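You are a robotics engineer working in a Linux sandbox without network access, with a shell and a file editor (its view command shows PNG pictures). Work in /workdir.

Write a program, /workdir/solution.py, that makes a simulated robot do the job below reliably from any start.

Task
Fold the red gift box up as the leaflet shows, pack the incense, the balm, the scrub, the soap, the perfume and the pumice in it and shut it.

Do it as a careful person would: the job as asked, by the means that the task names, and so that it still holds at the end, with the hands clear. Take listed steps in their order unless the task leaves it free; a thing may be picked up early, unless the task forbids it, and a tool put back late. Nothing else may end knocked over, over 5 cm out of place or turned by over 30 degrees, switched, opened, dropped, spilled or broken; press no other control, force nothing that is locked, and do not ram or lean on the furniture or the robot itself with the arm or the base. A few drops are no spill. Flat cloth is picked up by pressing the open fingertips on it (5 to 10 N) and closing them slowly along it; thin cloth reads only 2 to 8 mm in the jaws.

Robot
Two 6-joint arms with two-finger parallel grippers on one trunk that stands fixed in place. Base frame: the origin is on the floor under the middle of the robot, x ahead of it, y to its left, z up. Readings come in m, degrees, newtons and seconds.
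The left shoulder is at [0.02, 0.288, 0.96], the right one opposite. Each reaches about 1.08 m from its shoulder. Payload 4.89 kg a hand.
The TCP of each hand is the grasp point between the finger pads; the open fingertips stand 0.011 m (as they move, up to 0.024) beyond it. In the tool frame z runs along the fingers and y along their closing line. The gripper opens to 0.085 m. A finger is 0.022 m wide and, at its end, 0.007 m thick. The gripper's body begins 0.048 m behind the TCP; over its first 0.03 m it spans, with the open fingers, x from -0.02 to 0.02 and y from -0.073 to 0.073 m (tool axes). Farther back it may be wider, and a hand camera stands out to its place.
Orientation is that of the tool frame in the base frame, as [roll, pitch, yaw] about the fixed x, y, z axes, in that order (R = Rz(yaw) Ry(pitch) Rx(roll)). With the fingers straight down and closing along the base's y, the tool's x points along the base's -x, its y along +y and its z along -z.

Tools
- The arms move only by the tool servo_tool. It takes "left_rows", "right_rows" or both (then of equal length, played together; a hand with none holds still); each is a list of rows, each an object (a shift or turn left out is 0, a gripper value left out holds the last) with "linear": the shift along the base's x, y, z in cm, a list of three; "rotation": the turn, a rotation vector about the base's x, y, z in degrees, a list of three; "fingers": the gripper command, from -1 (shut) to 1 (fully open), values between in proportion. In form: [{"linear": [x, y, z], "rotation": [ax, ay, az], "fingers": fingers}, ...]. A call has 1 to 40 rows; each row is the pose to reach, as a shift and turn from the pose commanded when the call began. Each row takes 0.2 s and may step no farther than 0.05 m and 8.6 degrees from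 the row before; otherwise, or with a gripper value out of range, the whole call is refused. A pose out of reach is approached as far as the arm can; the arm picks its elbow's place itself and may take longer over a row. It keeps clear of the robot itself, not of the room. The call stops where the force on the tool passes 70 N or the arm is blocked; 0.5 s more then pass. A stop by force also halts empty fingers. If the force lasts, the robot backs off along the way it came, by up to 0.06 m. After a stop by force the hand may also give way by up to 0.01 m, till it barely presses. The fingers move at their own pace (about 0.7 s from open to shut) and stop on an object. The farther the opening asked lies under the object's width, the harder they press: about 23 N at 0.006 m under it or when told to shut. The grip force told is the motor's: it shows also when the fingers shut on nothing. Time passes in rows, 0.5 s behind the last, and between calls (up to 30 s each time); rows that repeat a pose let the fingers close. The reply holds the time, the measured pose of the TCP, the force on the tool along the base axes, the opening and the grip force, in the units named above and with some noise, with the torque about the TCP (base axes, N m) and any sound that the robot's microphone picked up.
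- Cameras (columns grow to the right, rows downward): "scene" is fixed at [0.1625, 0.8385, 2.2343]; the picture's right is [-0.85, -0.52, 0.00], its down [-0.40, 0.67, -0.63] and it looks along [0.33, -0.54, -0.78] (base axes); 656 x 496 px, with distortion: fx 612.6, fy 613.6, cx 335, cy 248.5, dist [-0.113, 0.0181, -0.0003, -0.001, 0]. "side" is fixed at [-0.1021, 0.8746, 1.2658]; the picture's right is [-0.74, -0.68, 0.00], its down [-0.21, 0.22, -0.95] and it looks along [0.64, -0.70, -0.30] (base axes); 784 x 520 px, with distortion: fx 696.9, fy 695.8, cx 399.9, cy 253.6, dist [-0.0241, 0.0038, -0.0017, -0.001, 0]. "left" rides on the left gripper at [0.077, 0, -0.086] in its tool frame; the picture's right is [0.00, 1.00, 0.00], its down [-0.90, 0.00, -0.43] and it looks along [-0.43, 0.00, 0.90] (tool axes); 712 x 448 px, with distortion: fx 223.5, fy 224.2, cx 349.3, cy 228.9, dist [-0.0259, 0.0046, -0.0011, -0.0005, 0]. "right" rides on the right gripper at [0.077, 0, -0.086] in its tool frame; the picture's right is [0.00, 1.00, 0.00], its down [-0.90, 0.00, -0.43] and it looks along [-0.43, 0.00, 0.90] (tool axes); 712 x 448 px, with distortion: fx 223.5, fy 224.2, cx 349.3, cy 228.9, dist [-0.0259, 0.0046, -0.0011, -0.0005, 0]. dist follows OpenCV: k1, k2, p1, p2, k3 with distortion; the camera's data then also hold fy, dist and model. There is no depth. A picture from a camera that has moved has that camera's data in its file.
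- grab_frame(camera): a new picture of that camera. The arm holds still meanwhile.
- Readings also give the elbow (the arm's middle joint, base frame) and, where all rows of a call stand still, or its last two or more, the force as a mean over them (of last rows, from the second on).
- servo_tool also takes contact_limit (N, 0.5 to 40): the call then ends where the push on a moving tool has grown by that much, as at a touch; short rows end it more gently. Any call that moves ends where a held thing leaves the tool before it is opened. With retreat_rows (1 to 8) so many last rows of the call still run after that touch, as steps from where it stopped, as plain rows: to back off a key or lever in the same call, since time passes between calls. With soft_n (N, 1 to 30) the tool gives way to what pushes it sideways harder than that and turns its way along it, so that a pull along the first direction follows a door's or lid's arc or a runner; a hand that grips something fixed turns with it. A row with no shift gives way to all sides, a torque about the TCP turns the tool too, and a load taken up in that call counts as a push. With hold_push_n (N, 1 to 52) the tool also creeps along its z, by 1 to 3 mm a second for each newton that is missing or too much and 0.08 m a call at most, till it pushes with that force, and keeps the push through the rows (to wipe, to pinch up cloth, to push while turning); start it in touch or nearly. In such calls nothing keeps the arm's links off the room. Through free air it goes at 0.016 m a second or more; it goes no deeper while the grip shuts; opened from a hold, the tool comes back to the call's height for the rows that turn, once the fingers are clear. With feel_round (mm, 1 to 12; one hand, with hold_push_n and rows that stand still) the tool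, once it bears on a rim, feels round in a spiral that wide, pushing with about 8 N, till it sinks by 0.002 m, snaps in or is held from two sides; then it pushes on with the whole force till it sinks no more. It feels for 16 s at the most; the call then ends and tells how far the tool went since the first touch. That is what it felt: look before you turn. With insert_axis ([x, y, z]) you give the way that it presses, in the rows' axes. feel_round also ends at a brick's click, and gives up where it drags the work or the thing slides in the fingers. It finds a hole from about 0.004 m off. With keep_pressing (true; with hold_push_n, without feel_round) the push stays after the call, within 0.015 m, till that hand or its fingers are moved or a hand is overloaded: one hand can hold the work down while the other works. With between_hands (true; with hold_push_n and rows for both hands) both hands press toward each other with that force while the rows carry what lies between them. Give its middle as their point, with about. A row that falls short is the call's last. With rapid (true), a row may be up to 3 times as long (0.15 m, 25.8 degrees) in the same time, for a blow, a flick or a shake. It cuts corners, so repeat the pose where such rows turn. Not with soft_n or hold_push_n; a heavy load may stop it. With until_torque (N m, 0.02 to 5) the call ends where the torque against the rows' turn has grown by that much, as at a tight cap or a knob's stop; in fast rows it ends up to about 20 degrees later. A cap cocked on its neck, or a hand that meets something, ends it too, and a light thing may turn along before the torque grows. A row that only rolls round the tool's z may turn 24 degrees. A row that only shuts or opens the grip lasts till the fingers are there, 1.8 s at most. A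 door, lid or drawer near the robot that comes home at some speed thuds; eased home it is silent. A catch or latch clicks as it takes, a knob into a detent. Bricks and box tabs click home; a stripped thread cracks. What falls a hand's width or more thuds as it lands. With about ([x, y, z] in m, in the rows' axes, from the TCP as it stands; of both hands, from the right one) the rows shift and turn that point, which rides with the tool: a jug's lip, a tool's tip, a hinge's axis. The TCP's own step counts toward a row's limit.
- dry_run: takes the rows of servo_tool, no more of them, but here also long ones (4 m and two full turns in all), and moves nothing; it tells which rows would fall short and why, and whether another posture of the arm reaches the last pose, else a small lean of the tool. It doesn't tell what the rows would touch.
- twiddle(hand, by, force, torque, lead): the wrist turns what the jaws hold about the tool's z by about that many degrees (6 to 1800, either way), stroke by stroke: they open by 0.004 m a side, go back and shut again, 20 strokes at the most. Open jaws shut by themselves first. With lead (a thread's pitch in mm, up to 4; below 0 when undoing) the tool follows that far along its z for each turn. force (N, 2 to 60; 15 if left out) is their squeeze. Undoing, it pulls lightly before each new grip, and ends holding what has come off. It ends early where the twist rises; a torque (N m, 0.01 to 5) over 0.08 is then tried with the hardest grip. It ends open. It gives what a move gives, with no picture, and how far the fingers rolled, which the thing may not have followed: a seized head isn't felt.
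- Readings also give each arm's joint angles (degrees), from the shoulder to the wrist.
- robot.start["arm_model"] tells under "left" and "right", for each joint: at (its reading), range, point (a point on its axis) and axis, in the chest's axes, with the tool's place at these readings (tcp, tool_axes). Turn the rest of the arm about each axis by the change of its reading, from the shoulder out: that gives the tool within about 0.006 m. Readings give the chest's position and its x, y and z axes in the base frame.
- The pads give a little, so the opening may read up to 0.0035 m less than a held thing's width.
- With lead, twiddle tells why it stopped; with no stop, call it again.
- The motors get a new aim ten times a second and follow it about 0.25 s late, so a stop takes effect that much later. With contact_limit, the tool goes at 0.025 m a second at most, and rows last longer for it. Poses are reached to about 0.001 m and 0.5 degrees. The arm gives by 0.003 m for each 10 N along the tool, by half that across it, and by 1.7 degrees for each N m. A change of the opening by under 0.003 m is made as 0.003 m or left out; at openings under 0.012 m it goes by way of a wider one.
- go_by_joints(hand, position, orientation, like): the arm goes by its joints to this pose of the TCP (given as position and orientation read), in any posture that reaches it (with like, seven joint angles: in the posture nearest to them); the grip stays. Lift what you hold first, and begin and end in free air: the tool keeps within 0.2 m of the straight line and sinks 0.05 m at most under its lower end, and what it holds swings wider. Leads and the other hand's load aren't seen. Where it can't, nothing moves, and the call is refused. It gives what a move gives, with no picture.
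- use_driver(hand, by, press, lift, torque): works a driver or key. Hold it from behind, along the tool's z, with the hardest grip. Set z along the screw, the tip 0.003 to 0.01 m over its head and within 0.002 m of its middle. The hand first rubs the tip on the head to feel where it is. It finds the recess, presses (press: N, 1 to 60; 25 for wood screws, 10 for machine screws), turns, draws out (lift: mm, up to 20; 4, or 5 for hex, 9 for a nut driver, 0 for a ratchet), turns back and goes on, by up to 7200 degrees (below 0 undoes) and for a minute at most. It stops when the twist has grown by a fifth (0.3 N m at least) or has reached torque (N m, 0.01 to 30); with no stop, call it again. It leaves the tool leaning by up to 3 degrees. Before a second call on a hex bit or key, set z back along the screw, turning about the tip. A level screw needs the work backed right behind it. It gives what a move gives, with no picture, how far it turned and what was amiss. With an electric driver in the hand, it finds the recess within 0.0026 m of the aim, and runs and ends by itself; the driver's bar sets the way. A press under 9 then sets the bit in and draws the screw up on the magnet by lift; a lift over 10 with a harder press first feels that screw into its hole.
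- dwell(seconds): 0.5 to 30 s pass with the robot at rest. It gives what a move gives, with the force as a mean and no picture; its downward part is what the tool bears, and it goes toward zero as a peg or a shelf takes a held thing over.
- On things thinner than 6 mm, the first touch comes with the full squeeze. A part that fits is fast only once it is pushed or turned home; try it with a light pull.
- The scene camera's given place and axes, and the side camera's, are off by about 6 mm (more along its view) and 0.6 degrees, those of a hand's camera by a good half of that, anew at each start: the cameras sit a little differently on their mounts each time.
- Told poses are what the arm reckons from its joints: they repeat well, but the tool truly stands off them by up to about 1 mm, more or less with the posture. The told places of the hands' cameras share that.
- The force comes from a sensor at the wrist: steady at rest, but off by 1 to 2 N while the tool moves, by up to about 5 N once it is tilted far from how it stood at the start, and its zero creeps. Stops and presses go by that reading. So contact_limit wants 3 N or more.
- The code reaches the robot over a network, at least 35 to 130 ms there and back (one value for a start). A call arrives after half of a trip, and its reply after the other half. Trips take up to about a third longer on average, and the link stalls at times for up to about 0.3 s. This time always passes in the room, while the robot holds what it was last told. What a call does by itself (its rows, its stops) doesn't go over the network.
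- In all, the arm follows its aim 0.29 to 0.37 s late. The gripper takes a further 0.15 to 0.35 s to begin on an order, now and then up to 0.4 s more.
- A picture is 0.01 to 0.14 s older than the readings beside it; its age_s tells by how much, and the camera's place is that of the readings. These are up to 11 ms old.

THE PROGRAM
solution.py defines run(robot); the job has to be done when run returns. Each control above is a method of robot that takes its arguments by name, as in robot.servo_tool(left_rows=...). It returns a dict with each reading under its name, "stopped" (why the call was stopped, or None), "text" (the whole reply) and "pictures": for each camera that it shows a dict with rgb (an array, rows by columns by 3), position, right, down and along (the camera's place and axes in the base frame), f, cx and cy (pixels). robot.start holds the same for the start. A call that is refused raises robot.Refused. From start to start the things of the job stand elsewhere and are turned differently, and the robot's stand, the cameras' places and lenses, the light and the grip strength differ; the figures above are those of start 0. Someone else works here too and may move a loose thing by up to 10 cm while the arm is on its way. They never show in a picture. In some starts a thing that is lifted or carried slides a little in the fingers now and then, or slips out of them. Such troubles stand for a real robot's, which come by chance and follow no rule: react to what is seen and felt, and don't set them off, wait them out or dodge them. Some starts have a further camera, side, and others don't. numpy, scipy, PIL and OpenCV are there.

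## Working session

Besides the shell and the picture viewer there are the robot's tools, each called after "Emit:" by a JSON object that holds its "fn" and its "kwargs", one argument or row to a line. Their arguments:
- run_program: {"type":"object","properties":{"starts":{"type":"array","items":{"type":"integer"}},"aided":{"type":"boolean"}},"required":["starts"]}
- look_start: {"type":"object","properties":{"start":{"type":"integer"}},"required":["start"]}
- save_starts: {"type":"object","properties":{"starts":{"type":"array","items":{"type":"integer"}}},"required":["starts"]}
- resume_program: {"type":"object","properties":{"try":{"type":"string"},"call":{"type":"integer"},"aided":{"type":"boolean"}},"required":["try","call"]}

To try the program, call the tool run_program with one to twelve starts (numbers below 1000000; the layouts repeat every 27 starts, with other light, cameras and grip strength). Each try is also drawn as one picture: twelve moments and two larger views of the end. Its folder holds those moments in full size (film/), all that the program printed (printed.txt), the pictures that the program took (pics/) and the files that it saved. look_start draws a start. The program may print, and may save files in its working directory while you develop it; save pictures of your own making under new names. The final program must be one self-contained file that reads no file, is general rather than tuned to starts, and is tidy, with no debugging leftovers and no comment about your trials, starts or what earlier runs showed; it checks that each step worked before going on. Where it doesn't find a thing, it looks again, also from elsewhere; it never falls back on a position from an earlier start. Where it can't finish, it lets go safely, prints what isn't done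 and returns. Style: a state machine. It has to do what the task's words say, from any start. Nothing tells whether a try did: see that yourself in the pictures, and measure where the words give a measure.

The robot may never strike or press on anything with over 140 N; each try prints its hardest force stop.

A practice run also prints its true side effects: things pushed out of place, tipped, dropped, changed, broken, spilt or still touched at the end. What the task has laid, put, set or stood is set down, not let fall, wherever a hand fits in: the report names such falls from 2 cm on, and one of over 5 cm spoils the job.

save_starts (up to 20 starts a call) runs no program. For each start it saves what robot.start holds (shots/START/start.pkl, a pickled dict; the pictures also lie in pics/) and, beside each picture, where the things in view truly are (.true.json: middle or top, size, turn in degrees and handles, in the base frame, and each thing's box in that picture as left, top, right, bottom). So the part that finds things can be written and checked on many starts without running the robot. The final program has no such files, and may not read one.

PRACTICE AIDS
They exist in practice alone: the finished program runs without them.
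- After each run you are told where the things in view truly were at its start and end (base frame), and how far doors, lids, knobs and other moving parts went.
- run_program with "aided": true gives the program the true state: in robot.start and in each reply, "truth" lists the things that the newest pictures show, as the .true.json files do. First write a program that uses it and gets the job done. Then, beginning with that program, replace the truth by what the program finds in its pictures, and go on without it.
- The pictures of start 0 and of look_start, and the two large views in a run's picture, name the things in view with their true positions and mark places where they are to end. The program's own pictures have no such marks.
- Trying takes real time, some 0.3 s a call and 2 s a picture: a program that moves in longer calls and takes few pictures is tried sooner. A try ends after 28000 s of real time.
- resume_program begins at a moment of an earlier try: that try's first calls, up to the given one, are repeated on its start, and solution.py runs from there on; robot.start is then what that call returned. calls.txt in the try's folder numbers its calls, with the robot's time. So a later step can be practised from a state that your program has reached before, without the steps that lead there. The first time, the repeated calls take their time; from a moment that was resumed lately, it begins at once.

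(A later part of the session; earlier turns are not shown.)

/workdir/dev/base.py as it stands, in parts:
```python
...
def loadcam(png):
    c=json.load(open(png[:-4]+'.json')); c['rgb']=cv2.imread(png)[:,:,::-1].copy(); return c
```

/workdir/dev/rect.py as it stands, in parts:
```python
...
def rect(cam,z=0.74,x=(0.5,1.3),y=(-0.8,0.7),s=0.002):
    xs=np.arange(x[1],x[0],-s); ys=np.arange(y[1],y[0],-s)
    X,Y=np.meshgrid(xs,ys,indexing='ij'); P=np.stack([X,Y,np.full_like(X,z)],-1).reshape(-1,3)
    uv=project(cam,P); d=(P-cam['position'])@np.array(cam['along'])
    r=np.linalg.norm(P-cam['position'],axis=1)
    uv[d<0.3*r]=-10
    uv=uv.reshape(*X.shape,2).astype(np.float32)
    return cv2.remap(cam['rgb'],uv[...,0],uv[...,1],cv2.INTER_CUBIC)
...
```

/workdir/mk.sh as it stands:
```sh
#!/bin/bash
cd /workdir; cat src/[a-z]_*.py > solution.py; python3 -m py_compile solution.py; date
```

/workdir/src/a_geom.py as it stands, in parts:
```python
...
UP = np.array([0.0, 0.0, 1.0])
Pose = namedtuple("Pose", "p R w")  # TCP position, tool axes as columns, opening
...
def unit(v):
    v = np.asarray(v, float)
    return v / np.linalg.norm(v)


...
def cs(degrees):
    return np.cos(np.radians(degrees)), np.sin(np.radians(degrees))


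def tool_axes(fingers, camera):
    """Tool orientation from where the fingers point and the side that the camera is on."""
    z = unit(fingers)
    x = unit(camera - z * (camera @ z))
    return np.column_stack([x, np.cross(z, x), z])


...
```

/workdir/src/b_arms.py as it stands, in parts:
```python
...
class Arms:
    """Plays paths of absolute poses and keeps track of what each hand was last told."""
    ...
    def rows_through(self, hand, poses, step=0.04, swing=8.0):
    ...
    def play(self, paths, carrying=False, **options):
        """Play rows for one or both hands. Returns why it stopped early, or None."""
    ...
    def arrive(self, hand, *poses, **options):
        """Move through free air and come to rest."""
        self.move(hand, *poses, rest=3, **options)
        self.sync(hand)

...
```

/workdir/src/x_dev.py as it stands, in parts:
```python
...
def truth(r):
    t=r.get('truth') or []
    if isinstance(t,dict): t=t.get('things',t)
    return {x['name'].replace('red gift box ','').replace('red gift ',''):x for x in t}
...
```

```bash
cd /workdir && cat src/x_dev.py src/z_run.py dev/base.py dev/rect.py
```

```text
np.set_printoptions(precision=4,suppress=True,linewidth=200)
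SHORT={'right side':'rs','left side':'ls','right front ear':'rfe','left front ear':'lfe','right back ear':'rbe','left back ear':'lbe','front wall':'fw','wall top':'wt','inner wall':'iw','back wall':'bw','lid':'lid','lid flap':'flap','right lid wing':'rw','left lid wing':'lw'}
PIV={'right side':(.1015,0),'left side':(-.1015,0),'right front ear':(.1266,-.0783),'left front ear':(-.1266,-.0783),'right back ear':(.1266,.0783),'left back ear':(-.1266,.0783),'front wall':(0,-.0815),'wall top':(0,-.1306),'inner wall':(0,-.1374),'back wall':(0,.0815),'lid':(0,.1305),'lid flap':(0,.2835),'right lid wing':(.097,.2072),'left lid wing':(-.097,.2072)}
def truth(r):
    t=r.get('truth') or []
    if isinstance(t,dict): t=t.get('things',t)
    return {x['name'].replace('red gift box ','').replace('red gift ',''):x for x in t}
def st(J,tag,h=None):
    A=J.arms; T=truth(A.last); b=T.get('box',{})
    f='' if h is None else np.round(A.force(h)@J.box.axes,1)
    snd=[l for l in A.last['text'].split('\n') if 'sound' in l or 'heard' in l or 'click' in l]
    print(f"[{tag}] t={A.last['time']}",f,b.get('centre'),b.get('yaw'),b.get('tilt'),' '.join(f"{s}={T[n]['now']:.0f}" for n,s in SHORT.items() if n in T and abs(T[n]['now'])>0.7),*snd)
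def look(J,tag,*cams):
    for c in cams or ('scene',):
        r=J.robot.grab_frame(camera=c)
    J.arms.last=dict(J.arms.last,truth=r.get('truth')); st(J,tag)
def true_box(J):
    T=truth(J.arms.last); b=T['box']; a=np.radians(b['yaw']); c=np.array(b['centre'][:2])
    P=[(0,0)]+[PIV[n] for n in PIV if n in T and T[n]['pivot'][2]<0.7445]; Q=[c]+[T[n]['pivot'][:2] for n in PIV if n in T and T[n]['pivot'][2]<0.7445]
    P=np.array(P);Q=np.array(Q)
    def res(x):
        R=turn(UP,np.degrees(x[2]))[:2,:2]
        return np.r_[(P@R.T+x[:2]-Q).ravel(),0.06*(x[2]-a)]
    x=least_squares(res,np.r_[c,a]).x
    return Box(np.array([x[0],x[1],0.74]),turn(UP,np.degrees(x[2]))[:,1])
AM={'left': {'at': [1.19, 1.97, 0.0, 97.28, 99.3, 89.98, 1.2], 'range': [[-170.0, 170.0], [-95.0, 112.0], [0.0, 0.0], [2.0, 164.0], [-66.0, 273.0], [-170.0, 170.0], [-175.0, 175.0]], 'point': [[0.06, 0.42, 0.0], [0.0571, 0.282, 0.0], [0.0571, 0.282, 0.0], [0.0745, 0.4127, 0.4247], [0.4613, 0.4046, 0.3617], [0.4587, 0.2777, 0.3617], [0.5587, 0.2756, 0.2618]], 'axis': [[0.0, 0.0, -1.0], [0.0208, 0.9998, 0.0], [0.0, 0.0, 0.0], [0.0208, 0.9998, 0.0], [-0.0208, -0.9998, 0.0], [0.9998, -0.0208, 0.0007], [-0.0007, 0.0003, 1.0]], 'slides': [False, False, False, False, False, False, False], 'tcp': [0.5588, 0.2755, 0.1197], 'tool_axes': [[-1.0, -0.0002, -0.0007], [-0.0002, 1.0, -0.0003], [0.0007, -0.0003, -1.0]]}, 'right': {'at': [-0.52, 5.32, 0.0, 108.55, 113.84, 90.04, -0.48], 'range': [[-170.0, 170.0], [-95.0, 112.0], [0.0, 0.0], [2.0, 164.0], [-66.0, 273.0], [-170.0, 170.0], [-175.0, 175.0]], 'point': [[0.06, -0.42, 0.0], [0.0613, -0.282, 0.0], [0.0613, -0.282, 0.0], [0.0995, -0.4134, 0.4232], [0.4579, -0.4166, 0.2645], [0.4591, -0.2897, 0.2645], [0.559, -0.2906, 0.1644]], 'axis': [[0.0, 0.0, 1.0], [0.0092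, 1.0, 0.0], [0.0, 0.0, 0.0], [0.0092, 1.0, 0.0], [-0.0092, -1.0, 0.0], [-1.0, 0.0092, 0.0007], [-0.0007, -0.0007, -1.0]], 'slides': [False, False, False, False, False, False, False], 'tcp': [0.5589, -0.2907, 0.0224], 'tool_axes': [[-1.0, 0.0008, 0.0007], [0.0008, 1.0, -0.0007], [-0.0007, -0.0007, -1.0]]}}
def dev_job(robot):
    robot.start.setdefault('arm_model',AM)
    r=robot.grab_frame(camera='scene'); robot.start['truth']=r.get('truth')
    J=Job(robot); st(J,'start')
    for h in HANDS:
        if np.linalg.norm(robot.start[h+'_ft_force'])>6:
            J.arms.last=robot.servo_tool(**{h+'_rows':[{'linear':[0,0,z]} for z in (1.5,3,3,3)]}); J.arms.sync(h)
    return J


def run(robot):
    J=dev_job(robot); arms=J.arms; box=J.box; hand,holder=J.back,J.front
    for z in (0.002,0.002,0.004,0.01,0.1):
        arms.move(holder, shifted(arms.aim[holder], z * UP), rest=4)
        st(J, "up", holder)
    robot.dwell(seconds=10)
    look(J, "end", "side"); print(truth(arms.last)['lid'])
    arms.move(hand, shifted(arms.aim[hand], 0.02 * box.V), shifted(arms.aim[hand], 0.05 * box.V + 0.1 * UP), rest=2)
    look(J, "end", "scene")
    for i in range(3):
        robot.dwell(seconds=30)
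        look(J, "end", "side"); print({k:v['now'] for k,v in truth(arms.last).items() if 'now' in v})
import numpy as np, cv2, json, pickle
from scipy.spatial.transform import Rotation as Rot, Slerp
np.set_printoptions(precision=4,suppress=True,linewidth=200)
def unit(v):
    v=np.asarray(v,float); return v/np.linalg.norm(v)
def rot(axis,deg): return Rot.from_rotvec(unit(axis)*np.radians(deg)).as_matrix()
def frame(z,y=None,x=None):
    z=unit(z)
    if y is not None:
        y=np.asarray(y,float); y=unit(y-z*(y@z)); x=np.cross(y,z)
    else:
        x=np.asarray(x,float); x=unit(x-z*(x@z)); y=np.cross(z,x)
    return np.column_stack([x,y,z])
def project(cam,P):
    P=np.atleast_2d(np.asarray(P,float))-np.asarray(cam['position'])
    x=P@np.asarray(cam['right']); y=P@np.asarray(cam['down']); z=P@np.asarray(cam['along'])
    x=x/z;y=y/z
    k1,k2,p1,p2,k3=cam.get('dist',[0]*5); r2=x*x+y*y; d=1+k1*r2+k2*r2*r2+k3*r2**3
    u=x*d+2*p1*x*y+p2*(r2+2*x*x); v=y*d+p1*(r2+2*y*y)+2*p2*x*y
    return np.column_stack([cam['f']*u+cam['cx'],cam.get('fy',cam['f'])*v+cam['cy']])
def rays(cam,uv):
    K=np.array([[cam['f'],0,cam['cx']],[0,cam.get('fy',cam['f']),cam['cy']],[0,0,1.]])
    n=cv2.undistortPointsIter(np.asarray(uv,float).reshape(-1,1,2),K,np.asarray(cam.get('dist',[0]*5),float),None,None,(3,30,1e-9)).reshape(-1,2)
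    return n[:,:1]*np.asarray(cam['right'])+n[:,1:]*np.asarray(cam['down'])+np.asarray(cam['along'])
def onplane(cam,uv,z):
    d=rays(cam,uv); p=np.asarray(cam['position']); return p+d*((z-p[2])/d[:,2:3])
def triang(cams,uvs):
    A=np.zeros((3,3));b=np.zeros(3)
    for c,uv in zip(cams,uvs):
        d=unit(rays(c,[uv])[0]); M=np.eye(3)-np.outer(d,d); A+=M; b+=M@np.asarray(c['position'])
    return np.linalg.solve(A,b)
def loadcam(png):
    c=json.load(open(png[:-4]+'.json')); c['rgb']=cv2.imread(png)[:,:,::-1].copy(); return c
import sys; sys.path.insert(0,'/workdir/dev')
from base import *
def rect(cam,z=0.74,x=(0.5,1.3),y=(-0.8,0.7),s=0.002):
    xs=np.arange(x[1],x[0],-s); ys=np.arange(y[1],y[0],-s)
    X,Y=np.meshgrid(xs,ys,indexing='ij'); P=np.stack([X,Y,np.full_like(X,z)],-1).reshape(-1,3)
    uv=project(cam,P); d=(P-cam['position'])@np.array(cam['along'])
    r=np.linalg.norm(P-cam['position'],axis=1)
    uv[d<0.3*r]=-10
    uv=uv.reshape(*X.shape,2).astype(np.float32)
    return cv2.remap(cam['rgb'],uv[...,0],uv[...,1],cv2.INTER_CUBIC)
if __name__=='__main__':
    rows=[]
    for s in sys.argv[1:]:
        rows.append(np.hstack([rect(loadcam(f'/workdir/shots/{s}/pics/000_{c}.png'),s=0.003) for c in ('scene','left','right')]))
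    cv2.imwrite('/workdir/dev/a.png',np.vstack(rows)[:,:,::-1])
```

```bash
cd /workdir && python3 -c "
import json
d=json.load(open('shots/3/pics/000_scene.true.json'))
for t in (d if isinstance(d,list) else d.get('things',d)): print(t)
"; ls runs/031_start3 runs/031_start3/pics; cat runs/031_start3/calls.txt | cut -c1-150 | tail -70
```

```text
{'name': 'red gift box', 'centre': [0.755, 0.047, 0.741], 'size': [0.203, 0.163, 0.003], 'yaw': -175.0, 'tilt': 0, 'foot_top_z': [0.74, 0.743], 'box': [317, 268, 430, 324]}
{'name': 'incense', 'centre': [1.02, 0.349, 0.751], 'size': [0.045, 0.045, 0.022], 'yaw': 4.0, 'tilt': 0, 'foot_top_z': [0.74, 0.762], 'box': [173, 389, 206, 421]}
{'name': 'red gift box inside', 'top': [0.755, 0.045, 0.743], 'size': [0.176, 0.126], 'yaw': -175.0}
{'name': 'balm', 'centre': [0.828, 0.366, 0.751], 'size': [0.045, 0.045, 0.022], 'yaw': 72.0, 'tilt': 0, 'foot_top_z': [0.74, 0.762], 'box': [296, 409, 328, 444]}
{'name': 'scrub', 'centre': [0.908, 0.261, 0.751], 'size': [0.045, 0.045, 0.022], 'yaw': 23.0, 'tilt': 0, 'foot_top_z': [0.74, 0.762], 'box': [258, 353, 286, 382]}
{'name': 'soap', 'centre': [0.93, -0.348, 0.75], 'size': [0.052, 0.036, 0.02], 'yaw': -129.0, 'tilt': 0, 'foot_top_z': [0.74, 0.76], 'box': [299, 181, 322, 199]}
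{'name': 'perfume', 'centre': [0.732, -0.415, 0.751], 'size': [0.058, 0.028, 0.022], 'yaw': -44.0, 'tilt': 0, 'foot_top_z': [0.74, 0.762], 'box': [376, 173, 399, 190]}
{'name': 'pumice', 'centre': [0.83, -0.407, 0.749], 'size': [0.05, 0.034, 0.019], 'yaw': -4.0, 'tilt': 0, 'foot_top_z': [0.74, 0.759], 'box': [341, 175, 361, 188]}
{'name': 'red gift box right lid wing', 'centre': [0.658, -0.173, 0.741], 'handles': [[0.645, -0.185, 0.741]], 'moves': 'turns', 'axis': [-0.09, 1.0, 0.0], 'pivot': [0.677, -0.168, 0.741], 'now': 0.0, 'shut_open': [90.0, 0.0], 'box': [407, 220, 429, 254]}
{'name': 'red gift box lid flap', 'centre': [0.782, -0.256, 0.741], 'handles': [[0.783, -0.268, 0.741]], 'moves': 'turns', 'axis': [-1.0, -0.09, 0.0], 'pivot': [0.78, -0.235, 0.741], 'now': 0.0, 'shut_open': [90.0, 0.0], 'box': [329, 209, 404, 218]}
{'name': 'red gift box right back ear', 'centre': [0.639, -0.069, 0.741], 'handles': [[0.645, -0.09, 0.741]], 'moves': 'turns', 'axis': [-1.0, -0.09, 0.0], 'pivot': [0.636, -0.042, 0.741], 'now': 0.0, 'shut_open': [90.0, 0.0], 'box': [416, 254, 440, 270]}
{'name': 'red gift box lid', 'centre': [0.773, -0.159, 0.741], 'moves': 'turns', 'axis': [-1.0, -0.09, 0.0], 'pivot': [0.767, -0.083, 0.741], 'now': 0.0, 'shut_open': [90.0, 0.0], 'box': [323, 217, 414, 255]}
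{'name': 'red gift box right front ear', 'centre': [0.62, 0.143, 0.741], 'handles': [[0.622, 0.166, 0.741]], 'moves': 'turns', 'axis': [1.0, 0.09, 0.0], 'pivot': [0.622, 0.114, 0.741], 'now': -0.0, 'shut_open': [90.0, 0.0], 'box': [430, 322, 458, 347]}
{'name': 'red gift box inner wall', 'centre': [0.741, 0.208, 0.741], 'handles': [[0.739, 0.224, 0.741]], 'moves': 'turns', 'axis': [1.0, 0.09, 0.0], 'pivot': [0.743, 0.184, 0.741], 'now': -0.0, 'shut_open': [90.0, 0.0], 'box': [318, 344, 434, 368]}
{'name': 'red gift box back wall', 'centre': [0.764, -0.059, 0.741], 'moves': 'turns', 'axis': [-1.0, -0.09, 0.0], 'pivot': [0.762, -0.034, 0.741], 'now': -0.0, 'shut_open': [90.0, 0.0], 'box': [322, 254, 418, 269]}
{'name': 'red gift box wall top', 'centre': [0.743, 0.181, 0.741], 'moves': 'turns', 'axis': [1.0, 0.09, 0.0], 'pivot': [0.744, 0.177, 0.741], 'now': -0.0, 'shut_open': [90.0, 0.0], 'box': [318, 341, 431, 345]}
runs/031_start3:
calls.txt
film
film.png
pics
printed.txt
solution.py

runs/031_start3/pics:
250_scene.json
250_scene.png
251_scene.json
251_scene.png
257_scene.json
257_scene.png
277_scene.json
277_scene.png
284_side.json
284_side.png
286_scene.json
286_scene.png
290_scene.json
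290_scene.png
294_side.json
294_side.png
195 419.8 s servo_tool
196 421.6 s servo_tool
197 423.4 s servo_tool
198 424.9 s servo_tool
199 424.9 s grab_frame
200 428.8 s servo_tool
201 430.0 s servo_tool
202 436.0 s servo_tool
203 438.9 s servo_tool
204 438.9 s grab_frame
205 439.0 s grab_frame
206 440.5 s servo_tool
207 443.1 s servo_tool
208 444.8 s servo_tool
209 446.6 s servo_tool
210 448.1 s servo_tool
211 448.1 s grab_frame
212 452.8 s servo_tool
213 454.2 s servo_tool
214 455.6 s servo_tool
215 457.1 s servo_tool
216 458.5 s servo_tool
217 460.2 s servo_tool
218 461.6 s servo_tool
219 463.0 s servo_tool
220 464.5 s servo_tool
221 465.9 s servo_tool
222 468.0 s servo_tool
223 471.4 s servo_tool
224 474.4 s servo_tool
225 476.7 s servo_tool
226 478.3 s servo_tool
227 481.4 s servo_tool
228 483.1 s servo_tool
229 485.0 s servo_tool
230 485.0 s grab_frame
231 488.1 s servo_tool
232 490.0 s servo_tool
233 499.4 s servo_tool
234 505.7 s servo_tool
235 510.9 s servo_tool
236 511.0 s grab_frame
237 512.6 s servo_tool
238 512.7 s grab_frame
239 516.9 s servo_tool
240 518.7 s servo_tool
241 520.5 s servo_tool
242 520.6 s grab_frame
243 524.2 s servo_tool
244 528.9 s servo_tool
245 533.9 s servo_tool
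246 534.0 s grab_frame
247 535.2 s servo_tool
248 537.7 s servo_tool
249 539.7 s servo_tool
250 541.9 s servo_tool
251 544.4 s servo_tool
252 545.8 s servo_tool
253 547.3 s servo_tool
254 548.7 s servo_tool
255 550.1 s servo_tool
256 551.6 s servo_tool
257 553.0 s servo_tool
258 554.6 s servo_tool
259 556.5 s servo_tool
260 558.3 s servo_tool
261 560.9 s servo_tool
262 562.6 s servo_tool
263 564.2 s servo_tool
264 565.9 s servo_tool
```

View /workdir/runs/031_start3/film.png

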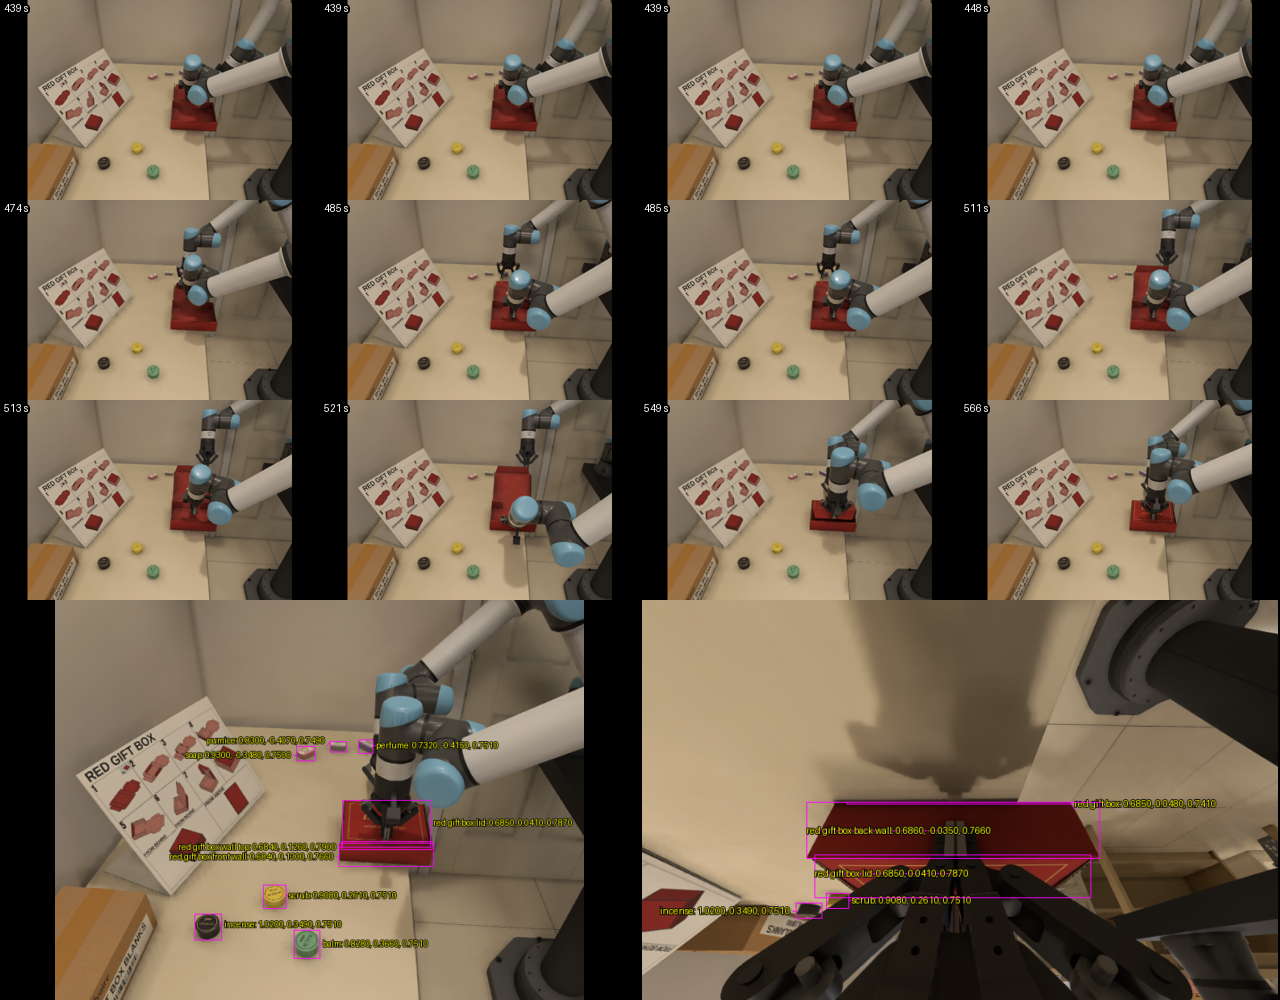

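View /workdir/dev/m1.png

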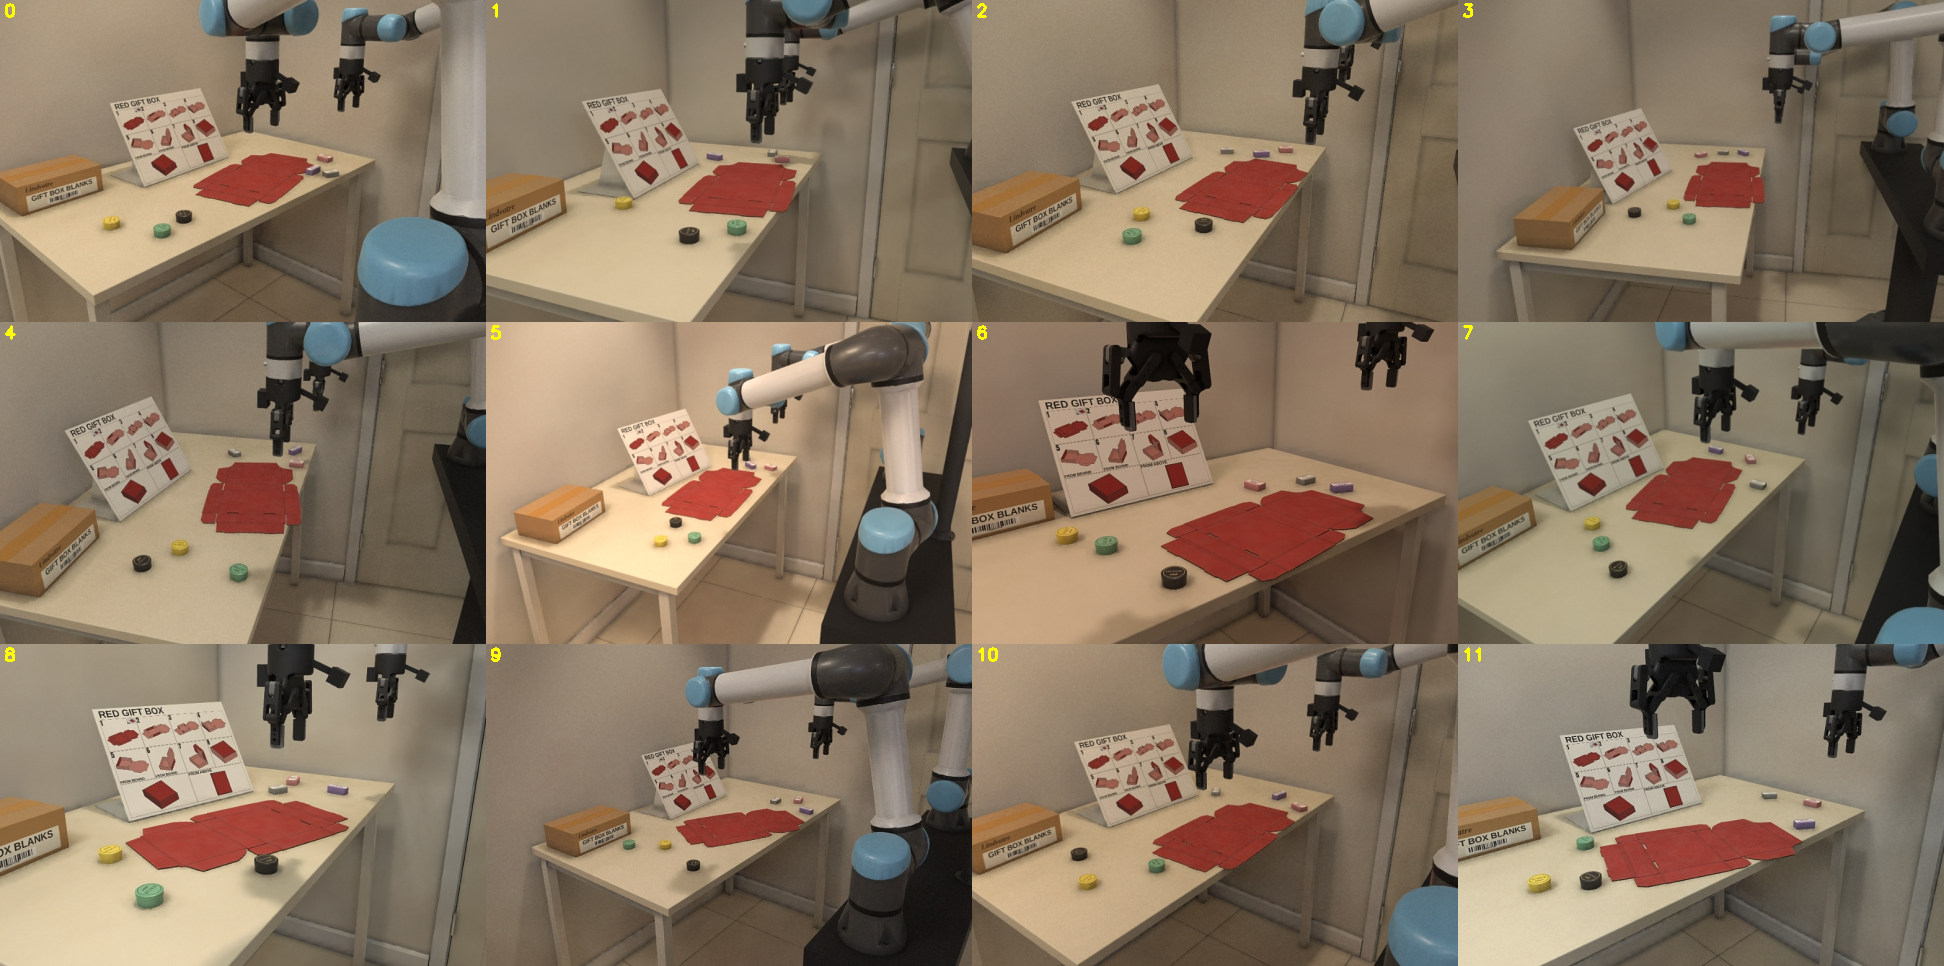

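```bash
cd /workdir && python3 -c "
import pickle
s=pickle.load(open('shots/3/start.pkl','rb'))
print(s.keys())
for k,v in s['pictures'].items(): print(k,{a:(b if a!='rgb' else b.shape) for a,b in v.items()})
"
cat > dev/t2.py <<'E'
import sys; sys.path.insert(0,'/workdir/dev')
from rect import *
ims=[]
for s in range(27):
    im=rect(loadcam(f'/workdir/shots/{s}/pics/000_scene.png'),x=(0.5,1.3),y=(-0.85,0.65),s=0.004)[:,:,::-1].copy()
    cv2.putText(im,str(s),(3,15),0,0.55,(0,255,255),2)
    ims.append(im)
ims+= [np.zeros_like(ims[0])]*3
cv2.imwrite('dev/a.png',np.vstack([np.hstack(ims[i:i+5]) for i in range(0,30,5)]))
E
python3 dev/t2.py
```

```text
dict_keys(['stopped', 'text', 'time', 'left_position', 'left_orientation', 'left_ft_force', 'left_ft_torque', 'left_opening', 'left_finger_force', 'left_joint angles', 'left_elbow', 'right_position', 'right_orientation', 'right_ft_force', 'right_ft_torque', 'right_opening', 'right_finger_force', 'right_joint angles', 'right_elbow', 'chest position', 'chest axes', 'pictures', 'arm_model'])
scene {'position': array([0.7481, 0.8114, 1.3809]), 'right': array([-0.9956, -0.0942,  0.    ]), 'down': array([-0.0543,  0.5741, -0.817 ]), 'along': array([ 0.0769, -0.8133, -0.5767]), 'f': 500.1, 'cx': 335.0, 'cy': 248.5, 'fy': 500.9, 'dist': array([-0.113 ,  0.0181, -0.0003, -0.001 ,  0.    ]), 'model': 'radial', 'age_s': 0.092, 'rgb': (496, 656, 3)}
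right {'position': array([ 0.4823, -0.2905,  1.0683]), 'right': array([ 0.0017,  1.    , -0.0017]), 'down': array([ 9.030e-01, -8.000e-04,  4.297e-01]), 'along': array([ 0.4297, -0.0022, -0.903 ]), 'f': 223.5, 'cx': 349.3, 'cy': 228.9, 'fy': 224.2, 'dist': array([-0.0259,  0.0046, -0.0011, -0.0005,  0.    ]), 'model': 'radial', 'age_s': 0.097, 'rgb': (448, 712, 3)}
left {'position': array([0.4824, 0.2753, 1.1663]), 'right': array([ 6.0e-04,  1.0e+00, -1.2e-03]), 'down': array([ 0.9025, -0.    ,  0.4307]), 'along': array([ 0.4307, -0.0013, -0.9025]), 'f': 223.5, 'cx': 349.3, 'cy': 228.9, 'fy': 224.2, 'dist': array([-0.0259,  0.0046, -0.0011, -0.0005,  0.    ]), 'model': 'radial', 'age_s': 0.093, 'rgb': (448, 712, 3)}
side {'position': array([0.5374, 1.6055, 1.3602]), 'right': array([-0.9827, -0.185 ,  0.    ]), 'down': array([-0.0548,  0.2909, -0.9552]), 'along': array([ 0.1767, -0.9387, -0.296 ]), 'f': 696.9, 'cx': 399.9, 'cy': 253.6, 'fy': 695.8, 'dist': array([-0.0241,  0.0038, -0.0017, -0.001 ,  0.    ]), 'model': 'radial', 'age_s': 0.097, 'rgb': (520, 784, 3)}
```

View /workdir/dev/a.png

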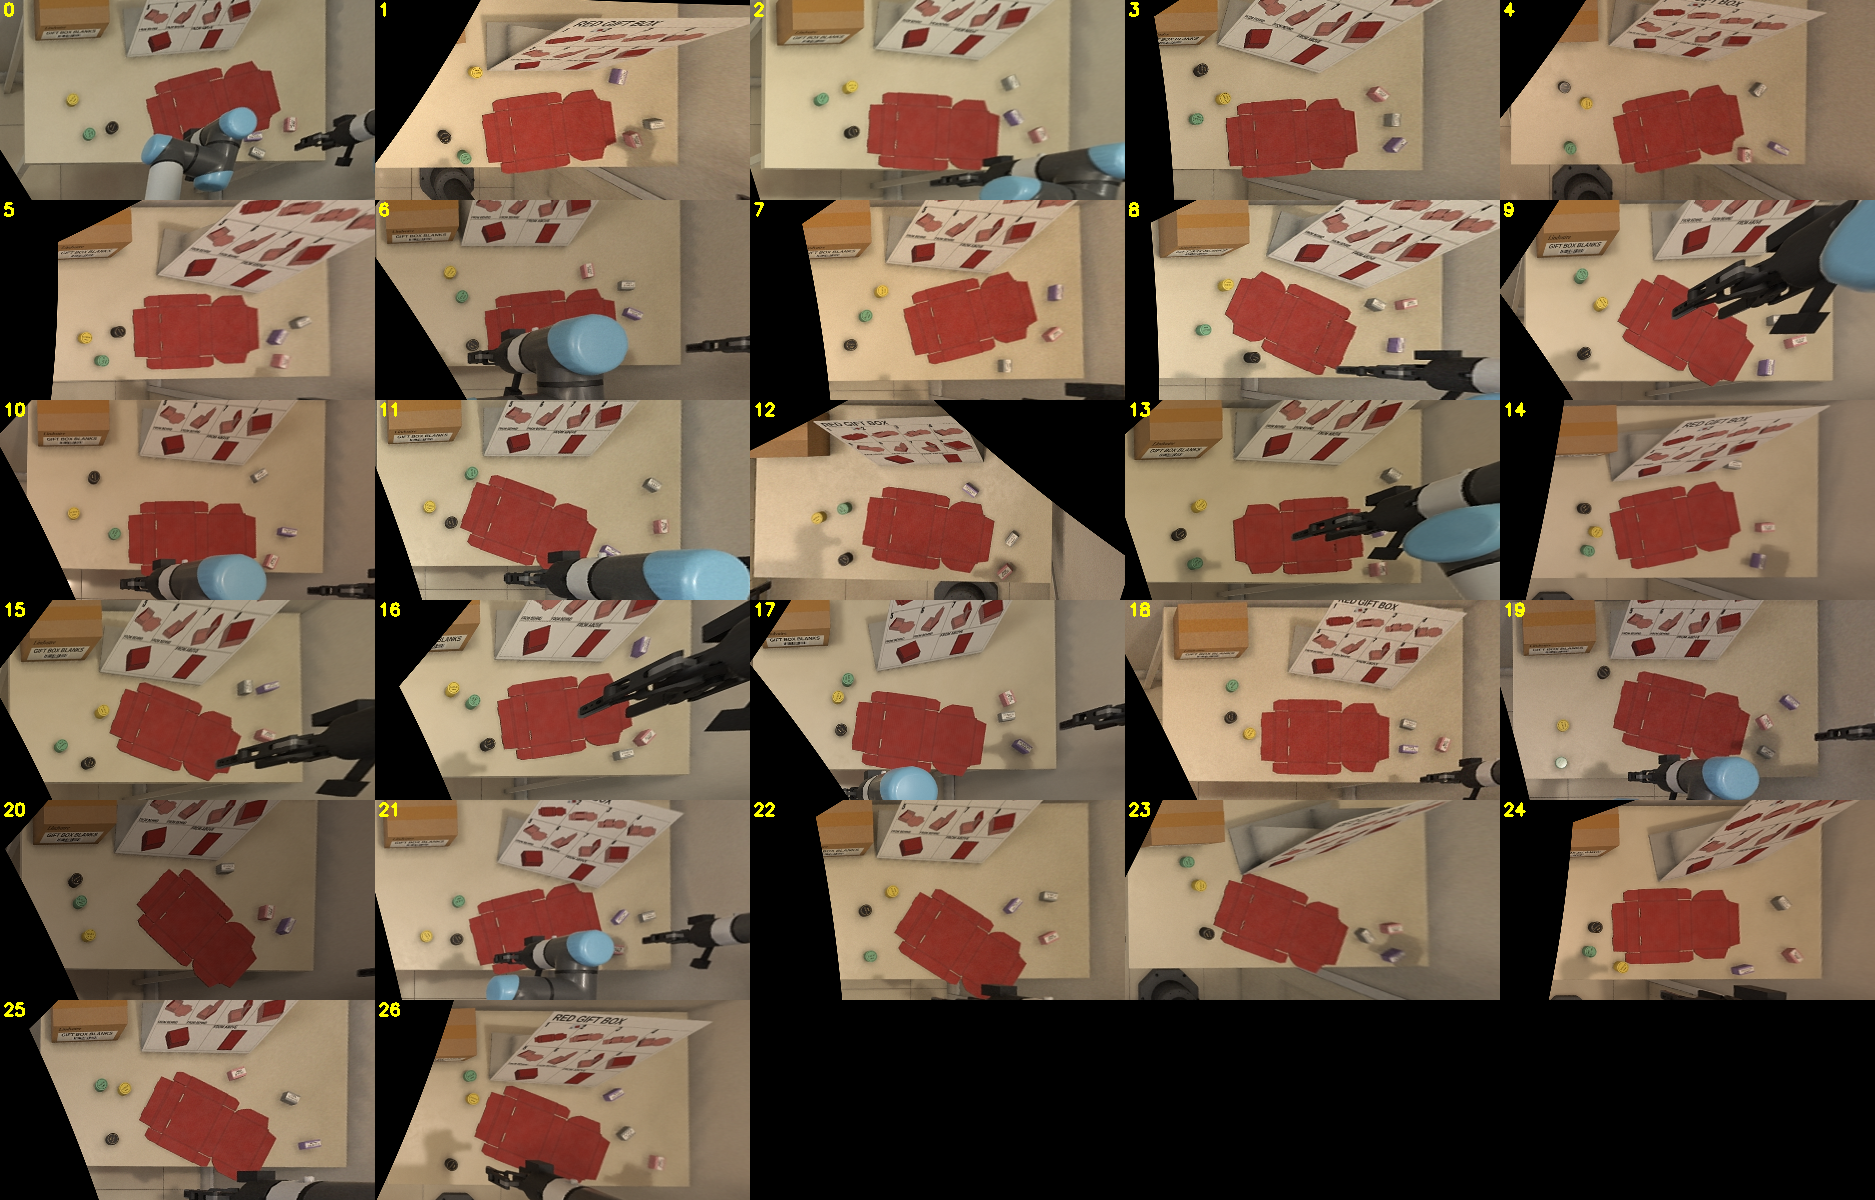

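```bash
cd /workdir && cat > dev/t3.py <<'E'
import sys; sys.path.insert(0,'/workdir/dev')
from rect import *
names=['incense','balm','scrub','soap','perfume','pumice']
stats={n:[] for n in names+['card','table']}
tiles=[]
for s in range(27):
    T={}
    for c in ('scene','left','right','side'):
        try: d=json.load(open(f'shots/{s}/pics/000_{c}.true.json'))
        except: continue
        for t in (d if isinstance(d,list) else d['things']): T[t['name']]=t
    for c in ('scene','left','right'):
        cam=loadcam(f'shots/{s}/pics/000_{c}.png')
        d=json.load(open(f'shots/{s}/pics/000_{c}.true.json')); seen={t['name'] for t in (d if isinstance(d,list) else d['things'])}
        for n in names:
            if n not in seen: continue
            x,y,z=T[n]['centre']
            im=rect(cam,z=0.757,x=(x-.06,x+.06),y=(y-.06,y+.06),s=0.002).astype(float)[:60,:60]
            g=np.hypot(*np.mgrid[-30:30,-30:30])*2
            ring=np.median(im[(g>45)&(g<58)],0); core=np.median(im[g<14],0)
            r=np.log(core+1)-np.log(ring+1)
            stats[n].append([r[0]-r[1],r[2]-r[1],r[1]])
            stats['table'].append([np.log((ring[0]+1)/(ring[1]+1)),np.log((ring[2]+1)/(ring[1]+1)),ring[1]])
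            if c!='scene': tiles.append((n,im.astype(np.uint8)))
        if 'red gift box' in seen:
            x,y,z=T['red gift box']['centre']; core=np.median(rect(cam,x=(x-.06,x+.06),y=(y-.06,y+.06)).reshape(-1,3),0)+1
            stats['card'].append([np.log(core[0]/core[1]),np.log(core[2]/core[1]),core[1]])
for n,v in stats.items():
    v=np.array(v); print(n,len(v)); print(np.percentile(v,[3,15,50,85,97],axis=0).T.round(2))
rows=[np.hstack(([t for m,t in tiles if m==n]+[np.zeros((60,60,3),np.uint8)]*30)[:30]) for n in names]
cv2.imwrite('dev/a.png',np.vstack(rows)[:,:,::-1])
E
python3 dev/t3.py
```

```text
incense 81
[[-0.03  0.    0.04  0.07  0.09]
 [-0.09 -0.04  0.01  0.06  0.1 ]
 [-1.46 -1.3  -1.14 -0.8   0.  ]]
balm 81
[[-0.38 -0.37 -0.34 -0.21  0.  ]
 [-0.11 -0.09 -0.07 -0.04  0.01]
 [-0.61 -0.23 -0.18 -0.07  0.1 ]]
scrub 81
[[-0.    0.03  0.04  0.05  0.1 ]
 [-0.68 -0.65 -0.6  -0.46  0.02]
 [-0.55 -0.06 -0.01  0.04  0.39]]
soap 81
[[-0.    0.    0.04  0.19  0.3 ]
 [-0.01  0.    0.1   0.12  0.16]
 [-0.58 -0.2   0.    0.04  0.12]]
perfume 81
[[-0.1  -0.02  0.    0.07  0.14]
 [-0.1   0.    0.17  0.36  0.43]
 [-0.76 -0.36 -0.05  0.02  0.28]]
pumice 81
[[-0.05 -0.04 -0.03  0.    0.03]
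 [-0.02  0.    0.09  0.11  0.12]
 [-0.5  -0.14  0.03  0.09  0.55]]
card 81
[[ 0.14  0.34  0.98  1.02  1.06]
 [-0.29 -0.24 -0.2  -0.18 -0.13]
 [27.4  42.   51.   58.   67.6 ]]
table 486
[[  0.     0.09   0.13   0.16   0.19]
 [ -0.3   -0.26  -0.23  -0.19   0.  ]
 [  0.    95.   149.   173.25 197.45]]
```

View /workdir/dev/a.png

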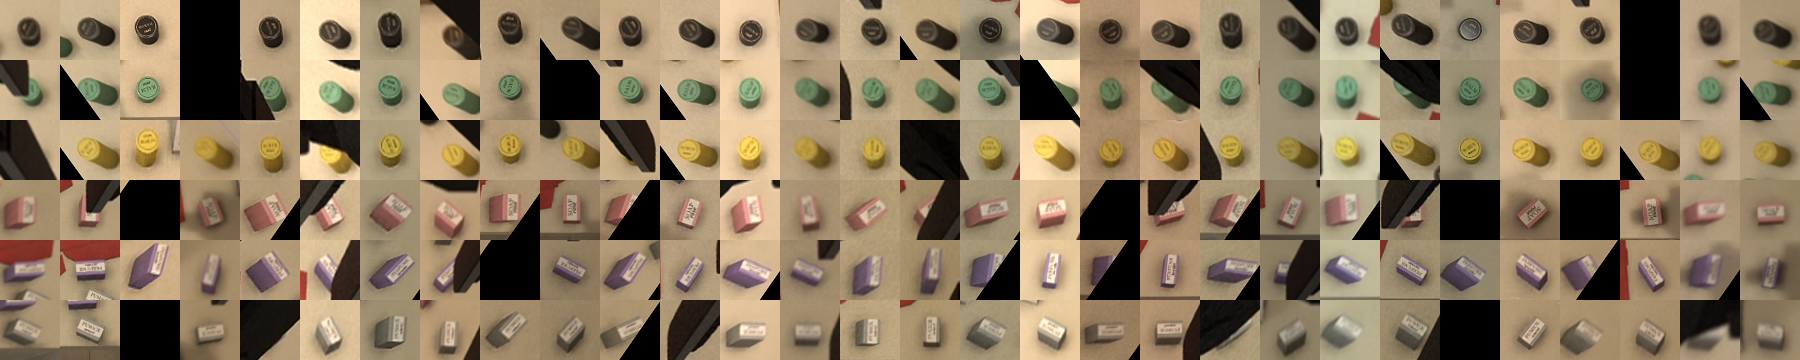

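```bash
cd /workdir && mkdir -p old && cp -r src old/src_v1 && cat > src/z_run.py <<'E'


def run(robot):
    arms=Arms(robot); T={}
    for c in ('left','right','scene'):
        T.update(truth(robot.grab_frame(camera=c)))
    R=tool_axes([cs(8)[1],0,-cs(8)[0]],np.array([-1.0,0,0]))
    paths={h:arms.rows_through(h,[Pose(np.array([0.73,0.30*s,1.12]),R,0.0)]) for h,s in (('left',1),('right',-1))}
    print(arms.play({h:r+r[-1:]*3 for h,r in paths.items()}))
    for c in ('left','right','scene'):
        T.update(truth(robot.grab_frame(camera=c)))
    for n in ('incense','balm','scrub','soap','perfume','pumice'):
        p=np.array(T[n]['centre']); h='left' if p[1]>0 else 'right'; s=np.sign(p[1])
        out=unit(np.r_[p[:2]-[0.06,0.42*s],0]); d=np.linalg.norm(p[:2]-[0.06,0.42*s])
        wrist=p+0.34*UP-out*max(0,d-0.86)
        wrist[1]=np.clip(wrist[1],-0.36,0.45)
        R=tool_axes(p-wrist,np.array([-1.0,0,0]))
        try:
            arms.arrive(h,Pose(p-0.10*R[:,2],R,0.065))
            robot.grab_frame(camera=h)
        except Trouble as e: print(n,e)
E
./mk.sh
```

```text
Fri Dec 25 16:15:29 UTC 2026
```

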